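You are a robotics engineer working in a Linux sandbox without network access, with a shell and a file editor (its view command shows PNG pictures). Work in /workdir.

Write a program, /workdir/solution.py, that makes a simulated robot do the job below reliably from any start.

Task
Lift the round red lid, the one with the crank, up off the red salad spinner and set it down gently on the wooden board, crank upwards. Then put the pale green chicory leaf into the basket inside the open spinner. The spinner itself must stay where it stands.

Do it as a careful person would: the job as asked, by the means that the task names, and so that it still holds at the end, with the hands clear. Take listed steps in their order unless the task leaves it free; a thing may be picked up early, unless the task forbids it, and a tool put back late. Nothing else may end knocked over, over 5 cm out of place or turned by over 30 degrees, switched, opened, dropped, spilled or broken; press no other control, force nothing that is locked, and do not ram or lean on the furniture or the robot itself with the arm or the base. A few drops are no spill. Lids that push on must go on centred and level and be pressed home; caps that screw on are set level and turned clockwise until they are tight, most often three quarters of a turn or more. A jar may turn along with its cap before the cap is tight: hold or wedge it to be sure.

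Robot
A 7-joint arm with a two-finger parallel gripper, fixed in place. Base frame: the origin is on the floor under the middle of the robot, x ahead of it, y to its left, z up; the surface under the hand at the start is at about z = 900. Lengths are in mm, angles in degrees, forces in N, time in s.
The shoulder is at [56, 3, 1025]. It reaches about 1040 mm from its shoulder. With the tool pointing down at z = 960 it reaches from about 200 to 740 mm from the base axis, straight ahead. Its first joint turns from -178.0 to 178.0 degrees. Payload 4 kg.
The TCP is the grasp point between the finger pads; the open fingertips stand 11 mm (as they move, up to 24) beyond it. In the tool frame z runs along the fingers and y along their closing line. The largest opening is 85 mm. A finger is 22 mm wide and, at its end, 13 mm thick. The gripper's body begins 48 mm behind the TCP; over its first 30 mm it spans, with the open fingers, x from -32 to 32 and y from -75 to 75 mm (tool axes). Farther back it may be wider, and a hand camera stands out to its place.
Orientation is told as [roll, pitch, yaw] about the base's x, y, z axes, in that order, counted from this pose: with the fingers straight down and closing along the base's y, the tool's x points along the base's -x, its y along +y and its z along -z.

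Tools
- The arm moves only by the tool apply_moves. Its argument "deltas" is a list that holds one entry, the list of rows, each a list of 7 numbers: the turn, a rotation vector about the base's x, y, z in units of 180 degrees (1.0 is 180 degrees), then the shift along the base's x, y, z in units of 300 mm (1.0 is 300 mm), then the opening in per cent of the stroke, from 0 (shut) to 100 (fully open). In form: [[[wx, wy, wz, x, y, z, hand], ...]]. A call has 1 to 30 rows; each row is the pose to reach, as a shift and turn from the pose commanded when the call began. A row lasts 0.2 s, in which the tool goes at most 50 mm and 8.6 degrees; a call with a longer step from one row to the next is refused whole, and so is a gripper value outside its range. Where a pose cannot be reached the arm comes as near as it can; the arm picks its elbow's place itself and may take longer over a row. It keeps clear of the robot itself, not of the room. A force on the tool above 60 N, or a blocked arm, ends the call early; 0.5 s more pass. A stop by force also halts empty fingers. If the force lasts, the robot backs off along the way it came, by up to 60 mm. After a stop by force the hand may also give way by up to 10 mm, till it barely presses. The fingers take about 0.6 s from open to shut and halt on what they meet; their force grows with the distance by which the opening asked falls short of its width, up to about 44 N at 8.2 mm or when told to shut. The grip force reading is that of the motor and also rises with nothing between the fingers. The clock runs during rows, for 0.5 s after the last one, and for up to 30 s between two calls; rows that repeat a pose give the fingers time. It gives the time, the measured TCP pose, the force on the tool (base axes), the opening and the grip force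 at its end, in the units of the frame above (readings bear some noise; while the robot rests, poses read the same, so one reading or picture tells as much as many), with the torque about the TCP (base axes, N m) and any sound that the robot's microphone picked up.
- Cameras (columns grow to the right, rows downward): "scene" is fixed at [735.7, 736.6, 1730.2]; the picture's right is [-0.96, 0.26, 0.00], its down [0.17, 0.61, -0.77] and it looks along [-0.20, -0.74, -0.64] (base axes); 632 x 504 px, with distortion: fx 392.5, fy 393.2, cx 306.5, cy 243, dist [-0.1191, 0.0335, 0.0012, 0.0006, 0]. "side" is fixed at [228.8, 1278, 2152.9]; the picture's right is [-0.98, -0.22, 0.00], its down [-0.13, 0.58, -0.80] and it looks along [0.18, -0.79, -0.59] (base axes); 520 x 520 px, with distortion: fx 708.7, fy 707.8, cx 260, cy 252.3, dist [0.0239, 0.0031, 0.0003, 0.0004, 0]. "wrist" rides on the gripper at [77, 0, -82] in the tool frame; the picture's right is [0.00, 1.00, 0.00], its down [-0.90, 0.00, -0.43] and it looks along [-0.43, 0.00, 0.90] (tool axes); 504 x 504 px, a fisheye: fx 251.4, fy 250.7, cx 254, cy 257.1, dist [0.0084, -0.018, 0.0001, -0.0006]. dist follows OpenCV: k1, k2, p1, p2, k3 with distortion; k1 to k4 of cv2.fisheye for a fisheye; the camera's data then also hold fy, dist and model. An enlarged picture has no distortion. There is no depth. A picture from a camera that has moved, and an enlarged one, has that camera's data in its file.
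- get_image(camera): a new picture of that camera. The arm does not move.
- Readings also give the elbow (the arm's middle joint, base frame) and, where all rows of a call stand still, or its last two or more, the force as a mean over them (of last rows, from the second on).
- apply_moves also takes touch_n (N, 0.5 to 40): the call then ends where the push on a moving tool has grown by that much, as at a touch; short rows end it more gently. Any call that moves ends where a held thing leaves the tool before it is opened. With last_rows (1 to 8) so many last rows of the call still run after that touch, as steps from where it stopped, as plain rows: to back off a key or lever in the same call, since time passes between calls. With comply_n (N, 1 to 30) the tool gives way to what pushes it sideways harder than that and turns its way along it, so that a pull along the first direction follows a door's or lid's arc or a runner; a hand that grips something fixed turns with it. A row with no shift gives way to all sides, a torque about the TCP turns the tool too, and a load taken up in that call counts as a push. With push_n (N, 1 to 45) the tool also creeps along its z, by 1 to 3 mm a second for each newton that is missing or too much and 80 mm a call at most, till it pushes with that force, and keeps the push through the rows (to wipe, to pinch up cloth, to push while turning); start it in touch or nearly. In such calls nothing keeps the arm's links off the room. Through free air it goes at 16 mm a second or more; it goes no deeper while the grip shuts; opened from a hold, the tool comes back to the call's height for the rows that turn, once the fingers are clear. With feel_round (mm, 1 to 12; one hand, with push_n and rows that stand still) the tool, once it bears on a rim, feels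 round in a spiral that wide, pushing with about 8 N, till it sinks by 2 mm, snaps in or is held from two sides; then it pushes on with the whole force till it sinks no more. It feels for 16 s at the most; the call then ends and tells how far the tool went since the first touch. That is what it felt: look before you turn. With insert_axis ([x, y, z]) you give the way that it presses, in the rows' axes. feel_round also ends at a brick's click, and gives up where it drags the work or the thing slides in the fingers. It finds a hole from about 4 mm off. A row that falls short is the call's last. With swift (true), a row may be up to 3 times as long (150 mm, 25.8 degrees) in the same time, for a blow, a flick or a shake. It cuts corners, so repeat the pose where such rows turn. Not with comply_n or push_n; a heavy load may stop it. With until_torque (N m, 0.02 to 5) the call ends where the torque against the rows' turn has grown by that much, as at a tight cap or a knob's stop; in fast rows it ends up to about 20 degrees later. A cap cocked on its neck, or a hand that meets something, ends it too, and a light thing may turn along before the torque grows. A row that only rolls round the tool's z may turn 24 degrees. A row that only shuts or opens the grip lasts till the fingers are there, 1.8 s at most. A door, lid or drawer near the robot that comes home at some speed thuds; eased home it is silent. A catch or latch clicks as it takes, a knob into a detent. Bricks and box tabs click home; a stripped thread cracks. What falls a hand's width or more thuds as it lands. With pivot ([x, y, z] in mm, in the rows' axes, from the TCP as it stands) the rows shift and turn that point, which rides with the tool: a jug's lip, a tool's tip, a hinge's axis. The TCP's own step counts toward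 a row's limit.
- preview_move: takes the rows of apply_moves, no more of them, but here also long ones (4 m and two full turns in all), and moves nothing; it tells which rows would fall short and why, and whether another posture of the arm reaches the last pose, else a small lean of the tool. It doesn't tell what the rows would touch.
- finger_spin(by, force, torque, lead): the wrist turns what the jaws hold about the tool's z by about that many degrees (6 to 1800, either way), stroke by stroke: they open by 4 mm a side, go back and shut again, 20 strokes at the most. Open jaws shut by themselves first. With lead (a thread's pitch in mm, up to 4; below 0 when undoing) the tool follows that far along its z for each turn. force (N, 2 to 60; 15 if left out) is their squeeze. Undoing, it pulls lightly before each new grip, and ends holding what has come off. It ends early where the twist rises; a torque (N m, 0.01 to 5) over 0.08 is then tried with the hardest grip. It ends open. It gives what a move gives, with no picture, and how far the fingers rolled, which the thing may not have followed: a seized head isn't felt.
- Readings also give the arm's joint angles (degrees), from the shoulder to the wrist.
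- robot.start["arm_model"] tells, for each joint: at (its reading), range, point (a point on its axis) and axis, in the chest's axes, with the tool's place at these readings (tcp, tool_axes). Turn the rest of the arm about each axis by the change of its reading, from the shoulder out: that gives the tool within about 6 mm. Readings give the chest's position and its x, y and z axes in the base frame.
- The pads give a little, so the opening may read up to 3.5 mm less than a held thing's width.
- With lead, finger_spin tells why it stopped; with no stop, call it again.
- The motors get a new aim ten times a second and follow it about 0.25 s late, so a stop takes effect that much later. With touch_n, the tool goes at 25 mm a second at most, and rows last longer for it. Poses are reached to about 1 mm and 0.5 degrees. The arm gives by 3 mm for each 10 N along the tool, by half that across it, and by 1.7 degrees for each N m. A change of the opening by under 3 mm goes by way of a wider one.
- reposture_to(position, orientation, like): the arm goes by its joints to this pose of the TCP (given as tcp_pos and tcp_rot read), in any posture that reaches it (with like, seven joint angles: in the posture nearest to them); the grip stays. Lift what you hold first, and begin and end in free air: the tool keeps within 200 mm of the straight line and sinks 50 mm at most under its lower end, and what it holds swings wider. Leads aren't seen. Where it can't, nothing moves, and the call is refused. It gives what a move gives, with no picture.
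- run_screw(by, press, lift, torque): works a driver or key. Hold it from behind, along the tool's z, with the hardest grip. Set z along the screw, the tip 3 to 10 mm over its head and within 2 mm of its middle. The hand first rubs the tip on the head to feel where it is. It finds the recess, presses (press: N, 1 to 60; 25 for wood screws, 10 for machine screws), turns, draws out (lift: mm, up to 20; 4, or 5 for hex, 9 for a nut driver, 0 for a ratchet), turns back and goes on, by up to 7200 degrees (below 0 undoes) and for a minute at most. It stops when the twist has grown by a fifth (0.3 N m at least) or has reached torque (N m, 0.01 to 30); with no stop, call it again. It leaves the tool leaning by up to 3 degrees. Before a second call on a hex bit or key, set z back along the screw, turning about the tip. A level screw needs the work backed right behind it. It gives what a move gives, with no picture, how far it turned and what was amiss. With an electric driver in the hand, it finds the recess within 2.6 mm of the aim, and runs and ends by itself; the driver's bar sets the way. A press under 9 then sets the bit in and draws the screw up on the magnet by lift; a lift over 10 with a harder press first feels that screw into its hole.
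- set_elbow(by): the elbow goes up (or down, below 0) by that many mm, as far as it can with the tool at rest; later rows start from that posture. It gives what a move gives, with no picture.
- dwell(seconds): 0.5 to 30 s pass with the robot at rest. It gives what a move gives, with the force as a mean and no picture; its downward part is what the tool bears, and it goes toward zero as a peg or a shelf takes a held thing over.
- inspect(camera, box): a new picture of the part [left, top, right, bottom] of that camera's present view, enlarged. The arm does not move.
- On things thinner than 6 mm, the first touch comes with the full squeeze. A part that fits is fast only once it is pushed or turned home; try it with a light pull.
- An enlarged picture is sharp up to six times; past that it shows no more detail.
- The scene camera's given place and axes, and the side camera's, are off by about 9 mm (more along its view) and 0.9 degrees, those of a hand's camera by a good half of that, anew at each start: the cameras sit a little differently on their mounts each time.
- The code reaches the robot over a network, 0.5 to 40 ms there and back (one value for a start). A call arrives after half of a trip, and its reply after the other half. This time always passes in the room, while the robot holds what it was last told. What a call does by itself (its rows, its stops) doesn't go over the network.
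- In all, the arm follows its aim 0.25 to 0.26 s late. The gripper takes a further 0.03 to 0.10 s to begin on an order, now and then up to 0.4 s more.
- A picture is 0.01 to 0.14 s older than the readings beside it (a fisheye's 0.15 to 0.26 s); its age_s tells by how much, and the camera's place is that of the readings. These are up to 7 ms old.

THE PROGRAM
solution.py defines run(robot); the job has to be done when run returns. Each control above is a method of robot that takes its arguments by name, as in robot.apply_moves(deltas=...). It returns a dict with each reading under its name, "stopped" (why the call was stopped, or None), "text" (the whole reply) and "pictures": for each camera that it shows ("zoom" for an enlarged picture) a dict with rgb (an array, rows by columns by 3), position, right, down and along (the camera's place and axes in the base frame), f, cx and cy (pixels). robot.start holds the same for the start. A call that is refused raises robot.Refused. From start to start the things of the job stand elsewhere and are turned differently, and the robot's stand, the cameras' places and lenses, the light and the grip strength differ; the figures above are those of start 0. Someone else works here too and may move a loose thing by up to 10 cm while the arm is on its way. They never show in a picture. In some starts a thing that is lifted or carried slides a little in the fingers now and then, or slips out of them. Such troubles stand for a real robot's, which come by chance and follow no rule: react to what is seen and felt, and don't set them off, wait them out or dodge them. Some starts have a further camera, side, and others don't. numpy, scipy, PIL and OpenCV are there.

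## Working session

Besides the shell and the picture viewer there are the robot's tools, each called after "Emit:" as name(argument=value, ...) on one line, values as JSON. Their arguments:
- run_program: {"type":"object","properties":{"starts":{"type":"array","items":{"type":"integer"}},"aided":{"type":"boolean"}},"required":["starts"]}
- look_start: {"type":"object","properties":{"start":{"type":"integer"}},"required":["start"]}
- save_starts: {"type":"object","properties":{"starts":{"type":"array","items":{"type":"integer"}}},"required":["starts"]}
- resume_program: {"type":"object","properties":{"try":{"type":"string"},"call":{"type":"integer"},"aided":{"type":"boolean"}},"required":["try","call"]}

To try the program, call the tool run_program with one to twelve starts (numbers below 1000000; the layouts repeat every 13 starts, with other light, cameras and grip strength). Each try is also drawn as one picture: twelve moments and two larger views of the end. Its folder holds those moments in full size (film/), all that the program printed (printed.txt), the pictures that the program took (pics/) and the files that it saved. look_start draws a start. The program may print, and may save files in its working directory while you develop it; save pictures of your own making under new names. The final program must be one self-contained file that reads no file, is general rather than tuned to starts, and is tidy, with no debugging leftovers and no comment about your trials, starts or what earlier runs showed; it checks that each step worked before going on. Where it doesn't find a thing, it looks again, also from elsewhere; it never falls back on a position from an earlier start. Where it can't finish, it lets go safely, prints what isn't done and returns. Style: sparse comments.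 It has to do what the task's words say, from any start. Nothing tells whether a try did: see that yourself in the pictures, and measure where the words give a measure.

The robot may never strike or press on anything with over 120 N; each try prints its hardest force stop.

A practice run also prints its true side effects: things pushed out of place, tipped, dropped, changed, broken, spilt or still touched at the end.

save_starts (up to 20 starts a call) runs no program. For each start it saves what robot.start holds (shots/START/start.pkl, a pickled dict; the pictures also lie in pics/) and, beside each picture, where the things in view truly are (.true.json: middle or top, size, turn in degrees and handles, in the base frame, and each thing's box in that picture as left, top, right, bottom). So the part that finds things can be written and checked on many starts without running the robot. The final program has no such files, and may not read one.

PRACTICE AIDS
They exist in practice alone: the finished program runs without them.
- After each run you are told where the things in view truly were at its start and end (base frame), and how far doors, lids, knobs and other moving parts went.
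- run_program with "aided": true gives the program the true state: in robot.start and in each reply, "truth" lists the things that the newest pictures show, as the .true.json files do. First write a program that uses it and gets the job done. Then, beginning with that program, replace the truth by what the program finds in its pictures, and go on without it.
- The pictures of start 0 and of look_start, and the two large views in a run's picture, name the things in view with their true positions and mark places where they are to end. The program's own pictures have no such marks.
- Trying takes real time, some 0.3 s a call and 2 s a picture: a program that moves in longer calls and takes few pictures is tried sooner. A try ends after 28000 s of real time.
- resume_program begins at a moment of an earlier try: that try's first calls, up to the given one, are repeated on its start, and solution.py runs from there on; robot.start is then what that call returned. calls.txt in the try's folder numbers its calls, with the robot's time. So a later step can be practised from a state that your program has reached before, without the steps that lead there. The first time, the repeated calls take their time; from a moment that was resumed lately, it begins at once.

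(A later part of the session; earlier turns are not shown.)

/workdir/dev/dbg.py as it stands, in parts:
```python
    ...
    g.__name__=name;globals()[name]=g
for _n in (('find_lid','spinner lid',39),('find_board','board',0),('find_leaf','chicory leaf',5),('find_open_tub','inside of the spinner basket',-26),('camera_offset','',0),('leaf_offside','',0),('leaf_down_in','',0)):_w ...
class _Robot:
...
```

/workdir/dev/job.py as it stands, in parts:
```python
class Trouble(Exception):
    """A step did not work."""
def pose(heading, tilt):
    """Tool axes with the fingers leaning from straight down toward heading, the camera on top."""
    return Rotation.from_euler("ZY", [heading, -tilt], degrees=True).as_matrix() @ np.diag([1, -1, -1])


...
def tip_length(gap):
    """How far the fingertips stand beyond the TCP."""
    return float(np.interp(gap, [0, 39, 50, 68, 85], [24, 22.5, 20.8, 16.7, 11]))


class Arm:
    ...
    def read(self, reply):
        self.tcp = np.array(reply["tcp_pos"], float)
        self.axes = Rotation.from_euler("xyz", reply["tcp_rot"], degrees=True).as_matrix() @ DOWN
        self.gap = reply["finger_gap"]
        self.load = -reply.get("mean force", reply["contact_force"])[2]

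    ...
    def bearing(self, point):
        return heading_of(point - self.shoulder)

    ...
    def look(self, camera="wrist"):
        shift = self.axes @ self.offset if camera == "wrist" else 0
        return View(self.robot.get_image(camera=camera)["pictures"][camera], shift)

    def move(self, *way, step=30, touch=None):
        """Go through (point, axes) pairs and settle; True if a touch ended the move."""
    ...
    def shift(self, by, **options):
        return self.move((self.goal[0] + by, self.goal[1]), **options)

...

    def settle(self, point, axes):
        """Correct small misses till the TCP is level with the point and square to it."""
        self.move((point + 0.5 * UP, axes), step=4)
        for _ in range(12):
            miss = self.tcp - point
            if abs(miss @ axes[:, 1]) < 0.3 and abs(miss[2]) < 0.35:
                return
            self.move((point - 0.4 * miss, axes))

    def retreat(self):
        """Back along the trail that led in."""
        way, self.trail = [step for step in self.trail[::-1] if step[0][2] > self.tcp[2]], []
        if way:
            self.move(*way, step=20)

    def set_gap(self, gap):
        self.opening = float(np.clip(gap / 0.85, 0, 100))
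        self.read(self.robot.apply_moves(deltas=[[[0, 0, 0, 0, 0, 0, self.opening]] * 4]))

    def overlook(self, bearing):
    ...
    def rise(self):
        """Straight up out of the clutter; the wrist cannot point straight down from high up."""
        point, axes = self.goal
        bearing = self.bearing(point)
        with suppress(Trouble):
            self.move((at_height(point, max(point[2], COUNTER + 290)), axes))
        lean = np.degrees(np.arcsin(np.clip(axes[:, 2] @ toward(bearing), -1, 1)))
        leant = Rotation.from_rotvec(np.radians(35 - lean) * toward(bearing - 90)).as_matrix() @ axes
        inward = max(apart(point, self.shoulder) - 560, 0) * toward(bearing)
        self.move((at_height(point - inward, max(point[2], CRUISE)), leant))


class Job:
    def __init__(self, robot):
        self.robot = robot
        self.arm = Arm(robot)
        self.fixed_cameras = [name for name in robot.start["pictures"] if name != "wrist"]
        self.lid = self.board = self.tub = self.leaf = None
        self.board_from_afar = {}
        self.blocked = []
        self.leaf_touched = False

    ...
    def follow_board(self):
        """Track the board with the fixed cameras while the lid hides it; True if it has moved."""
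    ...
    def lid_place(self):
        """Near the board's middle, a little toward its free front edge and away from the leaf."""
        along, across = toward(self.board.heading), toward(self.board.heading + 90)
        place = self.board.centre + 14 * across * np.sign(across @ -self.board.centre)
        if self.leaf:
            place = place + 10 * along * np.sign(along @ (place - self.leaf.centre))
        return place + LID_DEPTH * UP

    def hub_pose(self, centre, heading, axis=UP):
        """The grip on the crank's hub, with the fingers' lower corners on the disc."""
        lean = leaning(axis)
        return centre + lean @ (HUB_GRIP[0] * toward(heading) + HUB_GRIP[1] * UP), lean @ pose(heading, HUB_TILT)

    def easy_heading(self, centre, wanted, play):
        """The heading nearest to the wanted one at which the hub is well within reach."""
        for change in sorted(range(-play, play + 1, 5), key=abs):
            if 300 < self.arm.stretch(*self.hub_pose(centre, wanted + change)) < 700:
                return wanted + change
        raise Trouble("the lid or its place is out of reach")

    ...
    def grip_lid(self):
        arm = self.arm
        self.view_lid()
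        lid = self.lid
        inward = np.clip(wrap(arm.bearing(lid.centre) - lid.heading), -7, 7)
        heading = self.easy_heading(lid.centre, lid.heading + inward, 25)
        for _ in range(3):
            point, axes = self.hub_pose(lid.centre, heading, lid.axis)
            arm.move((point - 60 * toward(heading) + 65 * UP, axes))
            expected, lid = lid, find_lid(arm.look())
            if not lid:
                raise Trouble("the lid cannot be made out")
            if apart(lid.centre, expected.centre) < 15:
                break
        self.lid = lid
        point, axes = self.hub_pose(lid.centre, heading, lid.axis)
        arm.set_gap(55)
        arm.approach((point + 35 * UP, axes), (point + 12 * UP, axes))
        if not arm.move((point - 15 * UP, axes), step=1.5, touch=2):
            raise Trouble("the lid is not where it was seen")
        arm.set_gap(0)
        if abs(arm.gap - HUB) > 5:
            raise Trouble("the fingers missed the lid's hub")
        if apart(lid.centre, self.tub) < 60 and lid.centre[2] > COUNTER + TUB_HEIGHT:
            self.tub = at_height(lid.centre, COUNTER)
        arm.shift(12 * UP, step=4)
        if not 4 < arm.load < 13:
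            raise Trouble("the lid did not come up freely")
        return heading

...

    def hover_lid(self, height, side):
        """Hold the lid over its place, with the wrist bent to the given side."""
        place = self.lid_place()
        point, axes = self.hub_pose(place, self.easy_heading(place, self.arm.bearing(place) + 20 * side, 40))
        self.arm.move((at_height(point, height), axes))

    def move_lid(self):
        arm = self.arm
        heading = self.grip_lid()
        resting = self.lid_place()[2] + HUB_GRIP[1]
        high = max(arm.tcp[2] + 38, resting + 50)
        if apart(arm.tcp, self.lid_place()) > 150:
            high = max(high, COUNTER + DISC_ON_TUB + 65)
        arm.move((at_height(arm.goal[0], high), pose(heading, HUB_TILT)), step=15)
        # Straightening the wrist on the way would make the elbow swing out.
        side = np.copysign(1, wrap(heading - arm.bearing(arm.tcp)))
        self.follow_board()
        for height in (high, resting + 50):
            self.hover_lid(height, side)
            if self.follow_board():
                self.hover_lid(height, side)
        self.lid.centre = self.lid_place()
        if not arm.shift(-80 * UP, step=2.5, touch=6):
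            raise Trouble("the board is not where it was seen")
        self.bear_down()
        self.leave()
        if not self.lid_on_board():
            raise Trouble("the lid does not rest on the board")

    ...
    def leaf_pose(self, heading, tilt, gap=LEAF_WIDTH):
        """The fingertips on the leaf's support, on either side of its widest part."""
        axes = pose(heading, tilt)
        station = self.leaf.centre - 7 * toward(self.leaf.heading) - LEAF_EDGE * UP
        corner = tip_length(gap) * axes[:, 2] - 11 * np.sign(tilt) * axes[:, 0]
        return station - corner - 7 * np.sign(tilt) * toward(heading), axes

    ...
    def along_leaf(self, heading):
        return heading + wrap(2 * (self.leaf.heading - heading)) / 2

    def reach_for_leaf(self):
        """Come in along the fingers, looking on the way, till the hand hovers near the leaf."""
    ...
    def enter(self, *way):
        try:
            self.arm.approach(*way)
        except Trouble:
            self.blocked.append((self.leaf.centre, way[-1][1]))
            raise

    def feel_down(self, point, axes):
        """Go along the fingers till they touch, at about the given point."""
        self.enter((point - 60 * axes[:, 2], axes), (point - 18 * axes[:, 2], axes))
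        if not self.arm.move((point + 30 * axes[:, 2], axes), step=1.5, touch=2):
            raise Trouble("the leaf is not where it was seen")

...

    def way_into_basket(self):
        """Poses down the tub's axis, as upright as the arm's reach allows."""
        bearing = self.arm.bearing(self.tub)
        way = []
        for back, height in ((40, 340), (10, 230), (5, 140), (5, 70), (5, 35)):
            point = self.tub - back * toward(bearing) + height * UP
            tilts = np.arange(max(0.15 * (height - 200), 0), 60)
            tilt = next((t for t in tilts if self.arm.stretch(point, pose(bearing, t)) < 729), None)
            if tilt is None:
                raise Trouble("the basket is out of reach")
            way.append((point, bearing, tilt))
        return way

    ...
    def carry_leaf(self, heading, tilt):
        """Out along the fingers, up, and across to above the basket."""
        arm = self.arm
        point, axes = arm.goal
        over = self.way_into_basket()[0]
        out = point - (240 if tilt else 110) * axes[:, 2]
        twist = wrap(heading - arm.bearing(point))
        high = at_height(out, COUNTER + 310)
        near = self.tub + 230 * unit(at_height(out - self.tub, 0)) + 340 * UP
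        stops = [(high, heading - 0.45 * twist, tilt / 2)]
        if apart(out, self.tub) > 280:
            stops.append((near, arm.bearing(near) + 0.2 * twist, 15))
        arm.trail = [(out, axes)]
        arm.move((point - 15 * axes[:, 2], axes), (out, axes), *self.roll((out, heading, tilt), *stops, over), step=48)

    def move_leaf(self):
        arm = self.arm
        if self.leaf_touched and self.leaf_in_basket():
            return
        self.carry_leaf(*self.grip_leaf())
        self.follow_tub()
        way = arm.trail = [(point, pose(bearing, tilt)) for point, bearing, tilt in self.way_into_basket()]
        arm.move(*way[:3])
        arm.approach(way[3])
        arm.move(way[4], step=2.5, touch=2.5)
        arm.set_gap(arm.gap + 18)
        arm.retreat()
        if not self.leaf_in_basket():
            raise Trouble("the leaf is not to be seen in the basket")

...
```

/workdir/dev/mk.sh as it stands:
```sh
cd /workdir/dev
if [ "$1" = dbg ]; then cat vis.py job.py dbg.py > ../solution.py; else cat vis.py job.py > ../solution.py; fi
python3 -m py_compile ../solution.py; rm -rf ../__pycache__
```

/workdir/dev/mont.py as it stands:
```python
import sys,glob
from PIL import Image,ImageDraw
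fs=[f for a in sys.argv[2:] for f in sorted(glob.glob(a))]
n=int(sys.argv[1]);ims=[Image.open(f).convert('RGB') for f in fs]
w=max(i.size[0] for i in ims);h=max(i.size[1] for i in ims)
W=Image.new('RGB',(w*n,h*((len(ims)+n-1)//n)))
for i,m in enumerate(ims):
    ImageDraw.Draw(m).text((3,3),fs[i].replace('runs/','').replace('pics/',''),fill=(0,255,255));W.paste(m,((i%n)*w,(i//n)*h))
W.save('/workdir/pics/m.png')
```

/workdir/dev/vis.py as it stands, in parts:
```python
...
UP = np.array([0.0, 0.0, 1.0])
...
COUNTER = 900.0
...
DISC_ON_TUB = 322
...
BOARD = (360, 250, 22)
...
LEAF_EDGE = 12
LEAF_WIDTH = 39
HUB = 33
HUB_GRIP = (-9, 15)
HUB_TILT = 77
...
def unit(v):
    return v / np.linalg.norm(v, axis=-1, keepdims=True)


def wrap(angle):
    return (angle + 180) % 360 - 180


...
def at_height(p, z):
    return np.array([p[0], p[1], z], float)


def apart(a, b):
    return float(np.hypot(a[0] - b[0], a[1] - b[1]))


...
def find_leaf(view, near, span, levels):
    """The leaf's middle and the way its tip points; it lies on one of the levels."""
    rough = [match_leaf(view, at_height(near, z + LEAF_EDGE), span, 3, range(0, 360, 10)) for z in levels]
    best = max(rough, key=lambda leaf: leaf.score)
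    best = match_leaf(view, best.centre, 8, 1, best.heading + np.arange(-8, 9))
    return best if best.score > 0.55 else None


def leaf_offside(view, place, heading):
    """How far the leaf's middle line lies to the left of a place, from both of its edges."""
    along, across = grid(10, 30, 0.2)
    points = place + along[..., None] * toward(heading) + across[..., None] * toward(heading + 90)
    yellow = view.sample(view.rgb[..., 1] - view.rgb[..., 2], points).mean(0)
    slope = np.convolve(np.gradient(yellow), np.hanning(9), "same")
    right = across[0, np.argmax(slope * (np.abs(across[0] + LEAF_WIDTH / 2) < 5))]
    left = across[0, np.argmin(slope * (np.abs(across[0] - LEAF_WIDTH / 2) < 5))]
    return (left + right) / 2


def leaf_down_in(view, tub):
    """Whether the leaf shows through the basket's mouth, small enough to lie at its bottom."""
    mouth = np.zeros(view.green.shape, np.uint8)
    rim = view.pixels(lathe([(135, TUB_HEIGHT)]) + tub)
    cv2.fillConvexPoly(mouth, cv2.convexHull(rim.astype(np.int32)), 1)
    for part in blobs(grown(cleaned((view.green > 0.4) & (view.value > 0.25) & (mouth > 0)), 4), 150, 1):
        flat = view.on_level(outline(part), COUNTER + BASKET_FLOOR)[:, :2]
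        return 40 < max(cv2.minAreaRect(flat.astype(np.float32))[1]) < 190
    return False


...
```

Emit:
run_program(starts=[5], aided=true)

```text
start 5: the program ran to its end; ended at 148 s after 98 calls; force stops 0; side effects: none; picture: runs/026_start5/film.png
truly, at the start (base frame, mm): spinner lid middle [740.0, -264.0, 1183.0], turned -141.0 degrees; board top [632.0, 201.0, 922.0], turned -135.0 degrees; chicory leaf middle [431.0, 63.0, 907.0], turned -135.0 degrees; flat slicer frame middle [343.0, -168.0, 917.0], turned -94.0 degrees; spiral slicer frame middle [499.0, -164.0, 980.0], turned -90.0 degrees; slicer crank middle [494.0, -234.0, 1004.0], turned to 0.0 degrees (shut 0.0, open 360.0); slicer carriage middle [494.0, -235.0, 951.0], slid to 0.0 (shut 0.0, open 95.0); left stacking bar middle [214.0, -319.0, 988.0], turned to -0.0 degrees (shut 0.0, open 175.0); black tamper middle [162.0, -311.0, 1055.0], turned -135.0 degrees; narrow plating ring middle [132.0, -255.0, 929.0], turned -135.0 degrees; shallow pull-out bin middle [444.0, -41.0, 748.0], slid to 0.0 (shut 0.0, open 220.0); wooden board middle [632.0, 201.0, 911.0], turned -135.0 degrees; deep pull-out bin middle [534.0, 48.0, 736.0], slid to 0.0 (shut 0.0, open 220.0); red nozzle case middle [149.0, -357.0, 943.0], turned -135.0 degrees; steel pudding mould middle [81.0, -296.0, 935.0], turned -135.0 degrees; piping nozzle middle [81.0, -296.0, 929.0], turned -135.0 degrees
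truly, at the end (base frame, mm): spinner lid middle [740.0, -264.0, 1183.0], turned -141.0 degrees; board top [632.0, 201.0, 922.0], turned -135.0 degrees; chicory leaf middle [404.0, 78.0, 906.0], turned -132.0 degrees; wooden board middle [632.0, 201.0, 911.0], turned -135.0 degrees; spiral slicer frame middle [499.0, -164.0, 980.0], turned -90.0 degrees; deep pull-out bin middle [534.0, 48.0, 736.0], slid to 0.0 (shut 0.0, open 220.0); shallow pull-out bin middle [444.0, -41.0, 748.0], slid to 0.0 (shut 0.0, open 220.0); flat slicer frame middle [343.0, -168.0, 917.0], turned -94.0 degrees; slicer carriage middle [494.0, -235.0, 951.0], slid to 0.0 (shut 0.0, open 95.0); slicer crank middle [494.0, -234.0, 1004.0], turned to 0.0 degrees (shut 0.0, open 360.0); handled box grater middle [820.0, -82.0, 1003.0], turned 153.0 degrees
truly, parts that move: slicer crank turns from 0 (shut) to 360 (open) degrees: 0 at the start, 0 to 0 on the way, 0 at the end; slicer carriage slides from 0 (shut) to 95 (open) mm: 0 at the start, 0 to 0 on the way, 0 at the end; left stacking bar turns from 0 (shut) to 175 (open) degrees: -0 at the start, -0 to -0 on the way, -0 at the end; shallow pull-out bin slides from 0 (shut) to 220 (open) mm: 0 at the start, 0 to 0 on the way, 0 at the end; deep pull-out bin slides from 0 (shut) to 220 (open) mm: 0 at the start, 0 to 0 on the way, 0 at the end
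along -7 clear 0 rise 0 from t25 z 921.9
   rel [6.5, 1.4, 17.4] z906.0 t28 h-134.0 gap 33.9 F2.1 fz3.3
   rel [6.1, 1.8, 13.8] z912.0 t46 h-135.0 gap 26.4 F2.6 fz7.2
   rel [7.2, 3.2, 12.8] z911.0 t49 h-137.0 gap 26.4 F0.5 fz0.9
   rel [8.4, 2.1, 9.1] z915.0 t67 h-134.0 gap 17.6 F0.3 fz0.5
   rel [8.5, -0.6, 5.5] z919.0 t93 h-133.0 gap 11.8 F11.3 fz-0.7
     rel [8.1, -0.2, 5.9] z980.0 t92 h-133.0 gap 11.8 F11.6 fz0.1
     rel [7.8, -0.2, 5.4] z932.0 t92 h-133.0 gap 11.8 F11.3 fz-0.4
along -7 clear 1 rise 0 from t24 z 924.3
   rel [6.1, 1.3, 18.2] z906.0 t27 h-134.0 gap 33.2 F1.0 fz0.5
   rel [6.0, -0.1, 20.0] z906.0 t27 h-135.0 gap 30.5 F7.9 fz7.0
   rel [5.5, -1.0, 21.6] z908.0 t33 h-135.0 gap 25.2 F7.0 fz13.7
   rel [5.7, -1.9, 23.3] z909.0 t37 h-135.0 gap 21.6 F13.1 fz16.4
   rel [5.6, -2.8, 24.0] z911.0 t42 h-134.0 gap 17.7 F29.2 fz20.3
     rel [5.5, -0.4, 27.2] z959.0 t67 h-132.0 gap 9.6 F22.5 fz0.0
     rel [6.0, -0.8, 27.8] z923.0 t68 h-132.0 gap 9.6 F21.3 fz-0.3
along -15 clear 0 rise 3 from t24 z 922.3
   rel [14.5, 0.7, 17.5] z907.0 t29 h-134.0 gap 32.5 F4.4 fz4.4
   rel [14.9, 0.9, 14.9] z911.0 t41 h-134.0 gap 26.8 F2.4 fz6.6
   rel [15.6, 2.0, 12.1] z914.0 t54 h-133.0 gap 21.7 F2.6 fz5.2
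   rel [15.6, 3.3, 11.1] z914.0 t60 h-135.0 gap 20.5 F0.2 fz-0.1
   rel [14.7, -0.7, 3.8] z922.0 t92 h-132.0 gap 11.9 F16.3 fz0.6
     rel [14.7, -1.0, 4.7] z983.0 t92 h-132.0 gap 11.9 F16.5 fz-1.3
     rel [14.4, -0.6, 4.0] z934.0 t92 h-132.0 gap 11.9 F16.3 fz0.1
along -7 clear 2 rise 2 from t24 z 925.0
   rel [7.3, 0.6, 19.2] z906.0 t27 h-133.0 gap 32.7 F0.1 fz1.1
   rel [7.7, -0.6, 20.3] z907.0 t30 h-133.0 gap 29.2 F2.7 fz3.0
   rel [7.1, -1.7, 25.7] z906.0 t28 h-136.0 gap 25.9 F1.0 fz0.5
   rel [7.1, -4.5, 25.9] z908.0 t31 h-136.0 gap 20.0 F5.3 fz3.3
   rel [7.2, -4.7, 29.5] z911.0 t43 h-135.0 gap 12.4 F28.1 fz14.8
     rel [6.2, -0.9, 32.3] z961.0 t74 h-132.0 gap 6.5 F11.2 fz0.6
     rel [6.7, -1.3, 32.5] z923.0 t73 h-132.0 gap 6.5 F11.7 fz-1.2
along -25 clear 0.5 rise 1 from t24 z 923.3
   rel [25.4, 0.3, 17.6] z906.0 t27 h-135.0 gap 34.0 F1.1 fz1.4
   rel [26.1, -0.1, 18.7] z909.0 t35 h-135.0 gap 27.7 F8.7 fz9.1
   rel [26.0, 1.5, 12.4] z914.0 t51 h-133.0 gap 23.1 F0.3 fz1.4
   rel [25.3, 2.2, 9.5] z917.0 t63 h-134.0 gap 18.3 F0.5 fz0.5
   rel [24.8, -0.9, 6.3] z922.0 t92 h-132.0 gap 11.2 F28.4 fz-0.5
     rel [25.2, -0.9, 6.6] z982.0 t92 h-132.0 gap 11.2 F27.7 fz0.5
     rel [25.2, -0.2, 6.3] z936.0 t92 h-132.0 gap 11.2 F28.0 fz0.1
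```

```bash
cd /workdir; grep -E "carry_leaf|TOUCH|force on the tool|reach_for_leaf|find_leaf" runs/021_start3/log.txt | awk '/carry_leaf/{f=1} f' | sed -E 's/stopped in row.*/STOP/; s/<[a-z_<]+//; s/, /,/g; s/  +/ /g; s/ gap [0-9. ]+/ /' | cut -c1-100 | head -40; ls runs/021_start3/pics/*wrist.png | tail -30 | xargs -n1 basename | tr '\n' ' '
```

```text
57 carry_leaf 112.3 [663.1,-191.4,1239.1] Fz -0.7 [-16,35,13,24,-12,98,9] STOP
58 let_go 116.0 [662.6,-188.7,1187.4] Fz -0.2 [-13,30,12,45,-10,84,10] STOP
71 overlook 134.8 [478.2,29.1,1320.4] Fz -0.1 [4,-6,0,72,0,79,0] 
 > find_leaf [ 641.9 -141.4 912. ] h-5 s0.74 err [-5.1 5.6 1. ]
74 reach_for_leaf 143.1 [531.2,-133.2,1199.7] Fz -0.17 [-9,10,13,70,-8,81,16] 
 > find_leaf [ 642.4 -144.4 912. ] h-6 s0.76 err [-4.6 2.6 1. ]
77 approach 154.0 [598.1,-138.7,1019.8] Fz 0.8 [-9,22,11,88,-11,52,18] STOP
91 overlook 175.0 [467.7,-100.9,1320.0] Fz -0.1 [-16,-6,-2,72,0,79,0] 
 > find_leaf [ 630.4 -139.3 937. ] h-6 s0.75 err [-16.6 7.7 26. ]
94 reach_for_leaf 181.5 [400.8,-115.9,1200.9] Fz -0.13 [-14,-21,11,107,-11,56,24] 
 > find_leaf [ 640.9 -143.1 912. ] h-8 s0.79 err [-6.1 3.9 1. ]
97 approach 194.3 [533.2,-128.6,1031.5] Fz 0.3 [-9,4,12,120,-30,19,39] STOP
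111 overlook 215.5 [467.7,-100.2,1319.8] Fz -0.4 [-18,-6,-3,72,-1,79,0] 
 > find_leaf [ 642.2 -141. 912. ] h-8 s0.83 err [-4.8 6. 1. ]
114 reach_for_leaf 222.2 [532.4,-125.9,1201.1] Fz -0.56 [-18,10,-1,70,-3,80,9] 
 > find_leaf [ 642.7 -144.1 912. ] h-6 s0.81 err [-4.3 2.9 1. ]
117 approach 233.2 [599.3,-139.1,1019.7] Fz 0.4 [-18,22,-2,88,-4,51,12] STOP
131 overlook 254.2 [467.5,-100.5,1320.0] Fz 0.4 [-16,-6,-2,72,0,80,1] 
 > find_leaf [ 641.1 -141.5 912. ] h-7 s0.81 err [-5.9 5.5 1. ]
134 reach_for_leaf 260.6 [392.0,-110.5,1199.7] Fz -0.37 [-15,-22,9,108,-9,56,20] 
 > find_leaf [ 640.9 -142.5 912. ] h-9 s0.79 err [-6.1 4.5 1. ]
137 approach 272.6 [532.6,-127.0,1031.8] Fz 0.6 [-9,4,11,120,-25,18,32] STOP
151 overlook 293.6 [466.9,-99.4,1320.1] Fz 0.2 [-18,-6,-3,72,-1,79,1] 
 > find_leaf [ 642.1 -141.4 912. ] h-7 s0.86 err [-4.9 4.6 1. ]
154 reach_for_leaf 300.1 [532.4,-129.4,1200.6] Fz -0.38 [-19,10,-1,70,-4,80,10] 
 > find_leaf [ 642.6 -144.5 912. ] h-7 s0.84 err [-4.4 1.5 1. ]
157 approach 310.9 [597.3,-139.4,1019.6] Fz 0.4 [-18,22,-1,88,-4,51,11] STOP
171 overlook 331.9 [467.9,-100.8,1320.3] Fz 0.5 [-16,-6,-1,72,0,79,1] 
 > find_leaf [ 642.1 -141.5 912. ] h-7 s0.87 err [-4.9 4.5 1. ]
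174 reach_for_leaf 338.6 [392.2,-112.5,1199.3] Fz -0.3 [-14,-22,10,108,-9,56,21] 
 > find_leaf [ 641. -142.3 912. ] h-9 s0.80 err [-6. 3.7 1. ]
177 approach 350.8 [531.9,-125.7,1031.5] Fz 1.0 [-8,4,12,120,-24,18,30] STOP
081_wrist.png 084_wrist.png 086_wrist.png 089_wrist.png 093_wrist.png 105_wrist.png 107_wrist.png 110_wrist.png 113_wrist.png 117_wrist.png 129_wrist.png 131_wrist.png 133_wrist.png 137_wrist.png 141_wrist.png 152_wrist.png 154_wrist.png 156_wrist.png 160_wrist.png 164_wrist.png 175_wrist.png 177_wrist.png 179_wrist.png 182_wrist.png 186_wrist.png 197_wrist.png 199_wrist.png 201_wrist.png 204_wrist.png 208_wrist.png 
```

```bash
cd /workdir; python3 dev/mont.py 3 runs/021_start3/pics/089_wrist.png runs/021_start3/pics/093_wrist.png runs/021_start3/pics/113_wrist.png
```

```text
(no output)
```

View /workdir/pics/m.png

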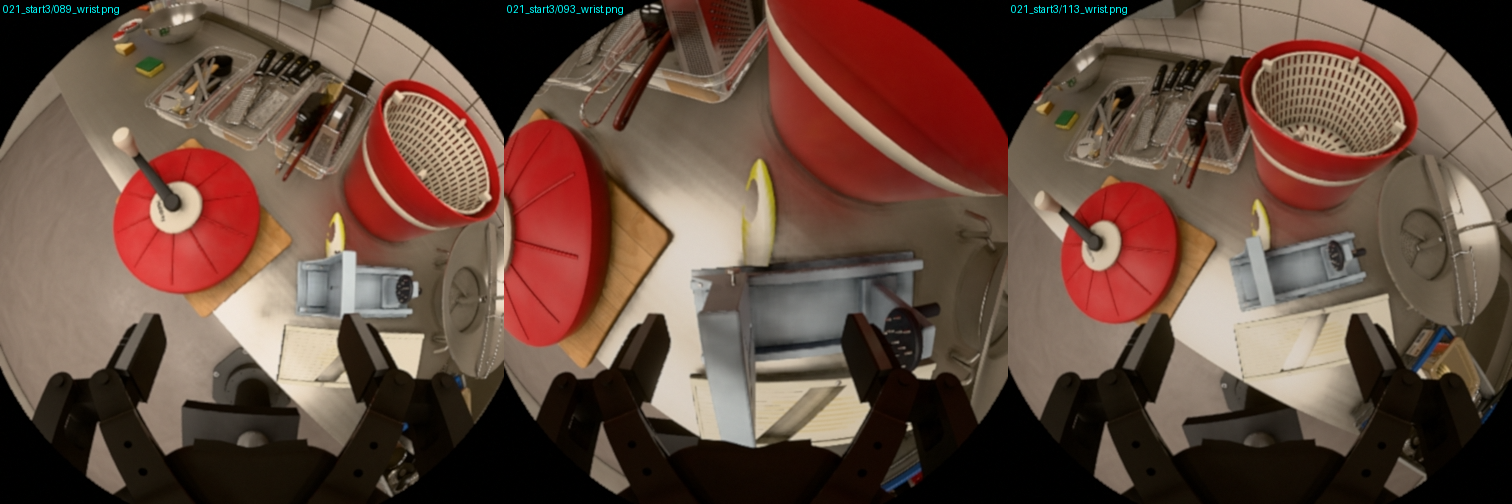

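```bash
cd /workdir; cat > /tmp/ed.py <<'E'
v=open('dev/vis.py').read()
a=v.index("def leaf_offside");b=v.index("def leaf_down_in")
v=v[:a]+v[b:]
v=v.replace("LEAF_WIDTH = 39\n","LEAF_WIDTH = 39\nLEAF_THICKNESS = 12\n")
open('dev/vis.py','w').write(v)
j=open('dev/job.py').read()
def cut(j,a,b,new):
    i=j.index(a);k=j.index(b,i);return j[:i]+new+j[k:]
j=cut(j,"    def settle(","    def retreat(","")
j=cut(j,"    def feel_down(","    def way_into_basket",'''    def straddle_leaf(self, heading, tilt):
        """Feel for the leaf's support with the fingers on either side, and centre them on the leaf."""
        arm = self.arm
        point, axes = self.leaf_pose(heading, tilt, 56)
        arm.set_gap(56)
        self.enter((point - 60 * axes[:, 2], axes), (point - 18 * axes[:, 2], axes))
        if not arm.move((point + 30 * axes[:, 2], axes), step=1.5, touch=2):
            raise Trouble("the leaf is not where it was seen")
        support = self.leaf.centre[2] - LEAF_EDGE + arm.tcp[2] - point[2]
        leaf = find_leaf(arm.look(), arm.tcp + 20 * axes[:, 2], 30, [support])
        if not leaf or apart(leaf.centre, self.leaf.centre) > 25:
            raise Trouble("the leaf is not between the fingers")
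        self.leaf = leaf
        return self.along_leaf(heading)

    def pinch_leaf(self, heading, tilt, side):
        """Nudged onto its side, the leaf rolls up on edge as the fingers close, deep between the pads."""
        arm = self.arm
        point, axes = self.leaf_pose(heading, tilt, 56)
        point = point + 2 * UP
        arm.move((arm.goal[0] + 2 * UP, arm.goal[1]), (point, axes), (point + 13 * side * axes[:, 1], axes), step=3)
        arm.move((point + side * axes[:, 1], axes), step=4)
        arm.set_gap(45)
        point = self.leaf_pose(heading, tilt)[0] + side * axes[:, 1] - 0.5 * UP
        for _ in range(3):
            arm.move((point, axes), step=2)
            if arm.tcp[2] < point[2] + 0.5:
                break
            point = point - 0.3 * UP
        for gap in (38, 33, 28, 23, 18, 5):
            arm.set_gap(gap, -(tip_length(gap) - tip_length(min(arm.gap, LEAF_WIDTH))) * axes[:, 2])

    def grip_leaf(self):
        arm = self.arm
        heading, tilt = self.reach_for_leaf()
        heading = self.straddle_leaf(heading, tilt)
        self.pinches += 1
        self.pinch_leaf(heading, tilt, (-1) ** self.pinches)
        on_edge = abs(arm.gap - LEAF_THICKNESS) < 1.8 and arm.load > -5
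        # A leaf that lies upside down cannot be tipped, and is taken by its two edges.
        by_edges = abs(arm.gap - LEAF_WIDTH) < 2.5 and self.pinches > 1
        if not (on_edge or by_edges):
            raise Trouble("the fingers have no good hold on the leaf")
        return heading, tilt

''')
j=j.replace('''    def set_gap(self, gap):
        self.opening = float(np.clip(gap / 0.85, 0, 100))
        self.read(self.robot.apply_moves(deltas=[[[0, 0, 0, 0, 0, 0, self.opening]] * 4]))
''','''    def set_gap(self, gap, shift=np.zeros(3)):
        self.opening = float(np.clip(gap / 0.85, 0, 100))
        self.read(self.robot.apply_moves(deltas=[[[0, 0, 0, *(shift / 300).tolist(), self.opening]] * 3]))
        self.goal = self.goal[0] + shift, self.goal[1]
''')
j=j.replace("self.leaf_touched = False","self.pinches = 0").replace("if self.leaf_touched and","if self.pinches and")
j=cut(j,"        near = self.tub + 230","        arm.trail = [(out, axes)]",'''        stops = [(high, heading - 0.45 * twist, tilt / 2)]
        # The board's corner is known to be free of other things, should the leaf slip.
        corner = min((self.board.centre + Rotation.from_euler("z", self.board.heading, degrees=True).apply(
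            [i * BOARD[0] / 2, k * BOARD[1] / 2, 0]) for i in (1, -1) for k in (1, -1)), key=lambda c: apart(c, self.tub))
        if apart(out, self.tub) > apart(corner, self.tub) + 60:
            via = at_height(corner + 25 * unit(self.board.centre - corner), over[0][2])
            stops.append((via, arm.bearing(via) + 0.3 * twist, 15))
''')
j=cut(j,"    def hover_lid(","        self.lid.centre = self.lid_place()",'''    def hover_pose(self, side):
        """The lid a little above its place, with the wrist bent to the given side."""
        place = self.lid_place()
        point, axes = self.hub_pose(place, self.easy_heading(place, self.arm.bearing(place) + 20 * side, 40))
        return point + 40 * UP, axes

    def move_lid(self):
        arm = self.arm
        heading = self.grip_lid()
        # Straightening the wrist on the way would make the elbow swing out.
        side = np.copysign(1, wrap(heading - arm.bearing(arm.tcp)))
        point, axes = self.hover_pose(side)
        high = max(arm.tcp[2] + 30, point[2])
        if apart(arm.tcp, point) > 150:
            high = max(high, COUNTER + DISC_ON_TUB + 78)
        top = at_height(arm.goal[0], high), pose(heading, HUB_TILT)
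        arm.move((arm.goal[0] + 20 * UP, arm.goal[1]), top, top, (at_height(point, high), axes), (point, axes), step=48)
        if self.follow_board():
            arm.move(self.hover_pose(side))
''')
j=j.replace("arm.shift(-80 * UP, step=2.5, touch=6)","arm.shift(-70 * UP, step=4, touch=5)")
j=j.replace('''        arm.set_gap(0)
        if abs(arm.gap - HUB)''','''        self.follow_board()
        arm.set_gap(0)
        if abs(arm.gap - HUB)''')
j=j.replace('''        arm.move(way[4], step=2.5, touch=2.5)
        arm.set_gap(arm.gap + 18)''','''        with suppress(Trouble):
            arm.move(way[4], step=2.5, touch=2)
        arm.set_gap(56)''')
open('dev/job.py','w').write(j)
d=open('dev/dbg.py').read().replace("('leaf_offside','',0),","")
open('dev/dbg.py','w').write(d)
E
python3 /tmp/ed.py; sh dev/mk.sh dbg
```

```text
(no output)
```

Emit:
run_program(starts=[3,8,9,10], aided=true)

```text
start 3: the program ran to its end; ended at 425 s after 228 calls; force stops 0; side effects: none; picture: runs/027_start3/film.png
truly, at the start (base frame, mm): spinner lid middle [776.0, -299.0, 1183.0], turned -141.0 degrees; board top [668.0, 166.0, 922.0], turned -135.0 degrees; chicory leaf middle [466.0, 28.0, 907.0], turned -135.0 degrees; flat slicer frame middle [378.0, -204.0, 917.0], turned -94.0 degrees; spiral slicer frame middle [534.0, -200.0, 980.0], turned -90.0 degrees; slicer crank middle [529.0, -269.0, 1004.0], turned to 0.0 degrees (shut 0.0, open 360.0); slicer carriage middle [529.0, -271.0, 951.0], slid to 0.0 (shut 0.0, open 95.0); left stacking bar middle [249.0, -354.0, 988.0], turned to -0.0 degrees (shut 0.0, open 175.0); black tamper middle [198.0, -346.0, 1055.0], turned -135.0 degrees; narrow plating ring middle [167.0, -290.0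, 929.0], turned -135.0 degrees; shallow pull-out bin middle [480.0, -76.0, 748.0], slid to 0.0 (shut 0.0, open 220.0); wooden board middle [668.0, 166.0, 911.0], turned -135.0 degrees; steel pudding mould middle [116.0, -331.0, 935.0], turned -135.0 degrees; piping nozzle middle [116.0, -331.0, 929.0], turned -135.0 degrees; red nozzle case middle [184.0, -393.0, 943.0], turned -135.0 degrees; deep pull-out bin middle [569.0, 12.0, 736.0], slid to 0.0 (shut 0.0, open 220.0)
truly, at the end (base frame, mm): spinner lid middle [663.0, 185.0, 965.0], turned -109.0 degrees; board top [668.0, 166.0, 922.0], turned -135.0 degrees; chicory leaf middle [762.0, -282.0, 931.0], turned 161.0 degrees; slicer crank middle [529.0, -269.0, 1004.0], turned to 0.0 degrees (shut 0.0, open 360.0); spiral slicer frame middle [534.0, -200.0, 980.0], turned -90.0 degrees
truly, parts that move: slicer crank turns from 0 (shut) to 360 (open) degrees: 0 at the start, 0 to 0 on the way, 0 at the end; slicer carriage slides from 0 (shut) to 95 (open) mm: 0 at the start, 0 to 0 on the way, 0 at the end; left stacking bar turns from 0 (shut) to 175 (open) degrees: -0 at the start, -0 to -0 on the way, -0 at the end; shallow pull-out bin slides from 0 (shut) to 220 (open) mm: 0 at the start, 0 to 0 on the way, 0 at the end; deep pull-out bin slides from 0 (shut) to 220 (open) mm: 0 at the start, 0 to 0 on the way, 0 at the end; spinner crank turns from 0 (shut) to 360 (open) degrees: -0 at the start, -0 to 1.3 on the way, 0.8 at the end; mill crank turns from 0 (shut) to 360 (open) degrees: -0 at the start, -0 to -0 on the way, -0 at the end; short tweezers leg turns from 0 (shut) to 6 (open) degrees: -0 at the start, -0 to -0 on the way, -0 at the end
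move_leaf: the fingers have no good hold on the leaf
move_leaf: the fingers have no good hold on the leaf
move_leaf: the fingers have no good hold on the leaf
move_leaf: the fingers have no good hold on the leaf
Done.

start 8: the program ran to its end; ended at 142 s after 69 calls; force stops 0; side effects: none; picture: runs/027_start8/film.png
truly, at the start (base frame, mm): spinner lid middle [705.0, -299.0, 1183.0], turned -141.0 degrees; board top [597.0, 166.0, 922.0], turned -135.0 degrees; chicory leaf middle [395.0, 28.0, 907.0], turned -135.0 degrees; spiral slicer frame middle [463.0, -200.0, 980.0], turned -90.0 degrees; slicer crank middle [458.0, -269.0, 1004.0], turned to 0.0 degrees (shut 0.0, open 360.0); slicer carriage middle [458.0, -271.0, 951.0], slid to 0.0 (shut 0.0, open 95.0); flat slicer frame middle [307.0, -204.0, 917.0], turned -94.0 degrees; handled box grater middle [785.0, -117.0, 1003.0], turned 153.0 degrees; salad spinner middle [706.0, -298.0, 1031.0], turned -135.0 degrees; wooden board middle [597.0, 166.0, 911.0], turned -135.0 degrees; worn spatula middle [830.0, -105.0, 995.0], turned -28.0 degrees; spinner crank middle [799.0, -269.0, 1263.0], turned to -0.0 degrees (shut 0.0, open 360.0); black scoop middle [798.0, -56.0, 980.0], turned -24.0 degrees; shallow pull-out bin middle [409.0, -76.0, 748.0], slid to 0.0 (shut 0.0, open 220.0); deep pull-out bin middle [498.0, 12.0, 736.0], slid to 0.0 (shut 0.0, open 220.0); cream spatula middle [863.0, -115.0, 961.0], turned -26.0 degrees
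truly, at the end (base frame, mm): spinner lid middle [600.0, 179.0, 965.0], turned -113.0 degrees; board top [597.0, 166.0, 922.0], turned -135.0 degrees; chicory leaf middle [711.0, -314.0, 931.0], turned -21.0 degrees; slicer crank middle [458.0, -269.0, 1004.0], turned to 0.0 degrees (shut 0.0, open 360.0); spinner crank middle [669.0, 249.0, 1045.0], turned to -0.1 degrees (shut 0.0, open 360.0); spiral slicer frame middle [463.0, -200.0, 980.0], turned -90.0 degrees
truly, parts that move: slicer crank turns from 0 (shut) to 360 (open) degrees: 0 at the start, 0 to 0 on the way, 0 at the end; slicer carriage slides from 0 (shut) to 95 (open) mm: 0 at the start, 0 to 0 on the way, 0 at the end; spinner crank turns from 0 (shut) to 360 (open) degrees: -0 at the start, -0.4 to -0 on the way, -0.1 at the end; shallow pull-out bin slides from 0 (shut) to 220 (open) mm: 0 at the start, 0 to 0 on the way, 0 at the end; deep pull-out bin slides from 0 (shut) to 220 (open) mm: 0 at the start, 0 to 0 on the way, 0 at the end; mill crank turns from 0 (shut) to 360 (open) degrees: -0 at the start, -0 to -0 on the way, -0 at the end; short tweezers leg turns from 0 (shut) to 6 (open) degrees: -0 at the start, -0 to -0 on the way, -0 at the end; utensil drawer slides from 0 (shut) to 380 (open) mm: 0 at the start, 0 to 0 on the way, 0 at the end
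Done.

start 9: the program ran to its end; ended at 161 s after 83 calls; force stops 0; side effects: none; picture: runs/027_start9/film.png
truly, at the start (base frame, mm): spinner lid middle [740.0, -264.0, 1183.0], turned -141.0 degrees; board top [632.0, 201.0, 922.0], turned -135.0 degrees; chicory leaf middle [431.0, 63.0, 907.0], turned -135.0 degrees; flat slicer frame middle [343.0, -168.0, 917.0], turned -94.0 degrees; spiral slicer frame middle [499.0, -164.0, 980.0], turned -90.0 degrees; slicer crank middle [494.0, -234.0, 1004.0], turned to 0.0 degrees (shut 0.0, open 360.0); slicer carriage middle [494.0, -235.0, 951.0], slid to 0.0 (shut 0.0, open 95.0); left stacking bar middle [214.0, -319.0, 988.0], turned to -0.0 degrees (shut 0.0, open 175.0); black tamper middle [162.0, -311.0, 1055.0], turned -135.0 degrees; narrow plating ring middle [132.0, -255.0, 929.0], turned -135.0 degrees; shallow pull-out bin middle [444.0, -41.0, 748.0], slid to 0.0 (shut 0.0, open 220.0); wooden board middle [632.0, 201.0, 911.0], turned -135.0 degrees; deep pull-out bin middle [534.0, 48.0, 736.0], slid to 0.0 (shut 0.0, open 220.0); red nozzle case middle [149.0, -357.0, 943.0], turned -135.0 degrees; steel pudding mould middle [81.0, -296.0, 935.0], turned -135.0 degrees; piping nozzle middle [81.0, -296.0, 929.0], turned -135.0 degrees
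truly, at the end (base frame, mm): spinner lid middle [634.0, 218.0, 965.0], turned -106.0 degrees; board top [632.0, 201.0, 922.0], turned -135.0 degrees; chicory leaf middle [717.0, -269.0, 931.0], turned 166.0 degrees; slicer crank middle [494.0, -234.0, 1004.0], turned to 0.0 degrees (shut 0.0, open 360.0); spiral slicer frame middle [499.0, -164.0, 980.0], turned -90.0 degrees; slicer carriage middle [494.0, -235.0, 951.0], slid to 0.0 (shut 0.0, open 95.0)
truly, parts that move: slicer crank turns from 0 (shut) to 360 (open) degrees: 0 at the start, 0 to 0 on the way, 0 at the end; slicer carriage slides from 0 (shut) to 95 (open) mm: 0 at the start, 0 to 0 on the way, 0 at the end; left stacking bar turns from 0 (shut) to 175 (open) degrees: -0 at the start, -0 to -0 on the way, -0 at the end; shallow pull-out bin slides from 0 (shut) to 220 (open) mm: 0 at the start, 0 to 0 on the way, 0 at the end; deep pull-out bin slides from 0 (shut) to 220 (open) mm: 0 at the start, 0 to 0 on the way, 0 at the end; spinner crank turns from 0 (shut) to 360 (open) degrees: -0 at the start, -0.4 to 2 on the way, 1.5 at the end; mill crank turns from 0 (shut) to 360 (open) degrees: -0 at the start, -0 to -0 on the way, -0 at the end; short tweezers leg turns from 0 (shut) to 6 (open) degrees: -0 at the start, -0 to -0 on the way, -0 at the end
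move_lid: the thing slipped out of the fingers
Done.

start 10: the program ran to its end; ended at 147 s after 69 calls; force stops 0; side effects: none; picture: runs/027_start10/film.png
truly, at the start (base frame, mm): spinner lid middle [705.0, -299.0, 1183.0], turned -141.0 degrees; board top [597.0, 166.0, 922.0], turned -135.0 degrees; chicory leaf middle [395.0, 28.0, 907.0], turned -135.0 degrees; spiral slicer frame middle [463.0, -200.0, 980.0], turned -90.0 degrees; slicer crank middle [458.0, -269.0, 1004.0], turned to 0.0 degrees (shut 0.0, open 360.0); slicer carriage middle [458.0, -271.0, 951.0], slid to 0.0 (shut 0.0, open 95.0); flat slicer frame middle [307.0, -204.0, 917.0], turned -94.0 degrees; handled box grater middle [785.0, -117.0, 1003.0], turned 153.0 degrees; salad spinner middle [706.0, -298.0, 1031.0], turned -135.0 degrees; wooden board middle [597.0, 166.0, 911.0], turned -135.0 degrees; worn spatula middle [830.0, -105.0, 995.0], turned -28.0 degrees; spinner crank middle [799.0, -269.0, 1263.0], turned to -0.0 degrees (shut 0.0, open 360.0); black scoop middle [798.0, -56.0, 980.0], turned -24.0 degrees; shallow pull-out bin middle [409.0, -76.0, 748.0], slid to 0.0 (shut 0.0, open 220.0); deep pull-out bin middle [498.0, 12.0, 736.0], slid to 0.0 (shut 0.0, open 220.0); cream spatula middle [863.0, -115.0, 961.0], turned -26.0 degrees
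truly, at the end (base frame, mm): spinner lid middle [598.0, 184.0, 965.0], turned -111.0 degrees; board top [597.0, 166.0, 922.0], turned -135.0 degrees; chicory leaf middle [706.0, -310.0, 931.0], turned -19.0 degrees; slicer crank middle [458.0, -269.0, 1004.0], turned to 0.0 degrees (shut 0.0, open 360.0); spinner crank middle [662.0, 258.0, 1045.0], turned to 1.8 degrees (shut 0.0, open 360.0); spiral slicer frame middle [463.0, -200.0, 980.0], turned -90.0 degrees
truly, parts that move: slicer crank turns from 0 (shut) to 360 (open) degrees: 0 at the start, 0 to 0 on the way, 0 at the end; slicer carriage slides from 0 (shut) to 95 (open) mm: 0 at the start, 0 to 0 on the way, 0 at the end; spinner crank turns from 0 (shut) to 360 (open) degrees: -0 at the start, -0 to 1.8 on the way, 1.8 at the end; shallow pull-out bin slides from 0 (shut) to 220 (open) mm: 0 at the start, 0 to 0 on the way, 0 at the end; deep pull-out bin slides from 0 (shut) to 220 (open) mm: 0 at the start, 0 to 0 on the way, 0 at the end; mill crank turns from 0 (shut) to 360 (open) degrees: -0 at the start, -0 to -0 on the way, -0 at the end; short tweezers leg turns from 0 (shut) to 6 (open) degrees: -0 at the start, -0 to -0 on the way, -0 at the end; utensil drawer slides from 0 (shut) to 380 (open) mm: 0 at the start, 0 to 0 on the way, 0 at the end
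Done.
```

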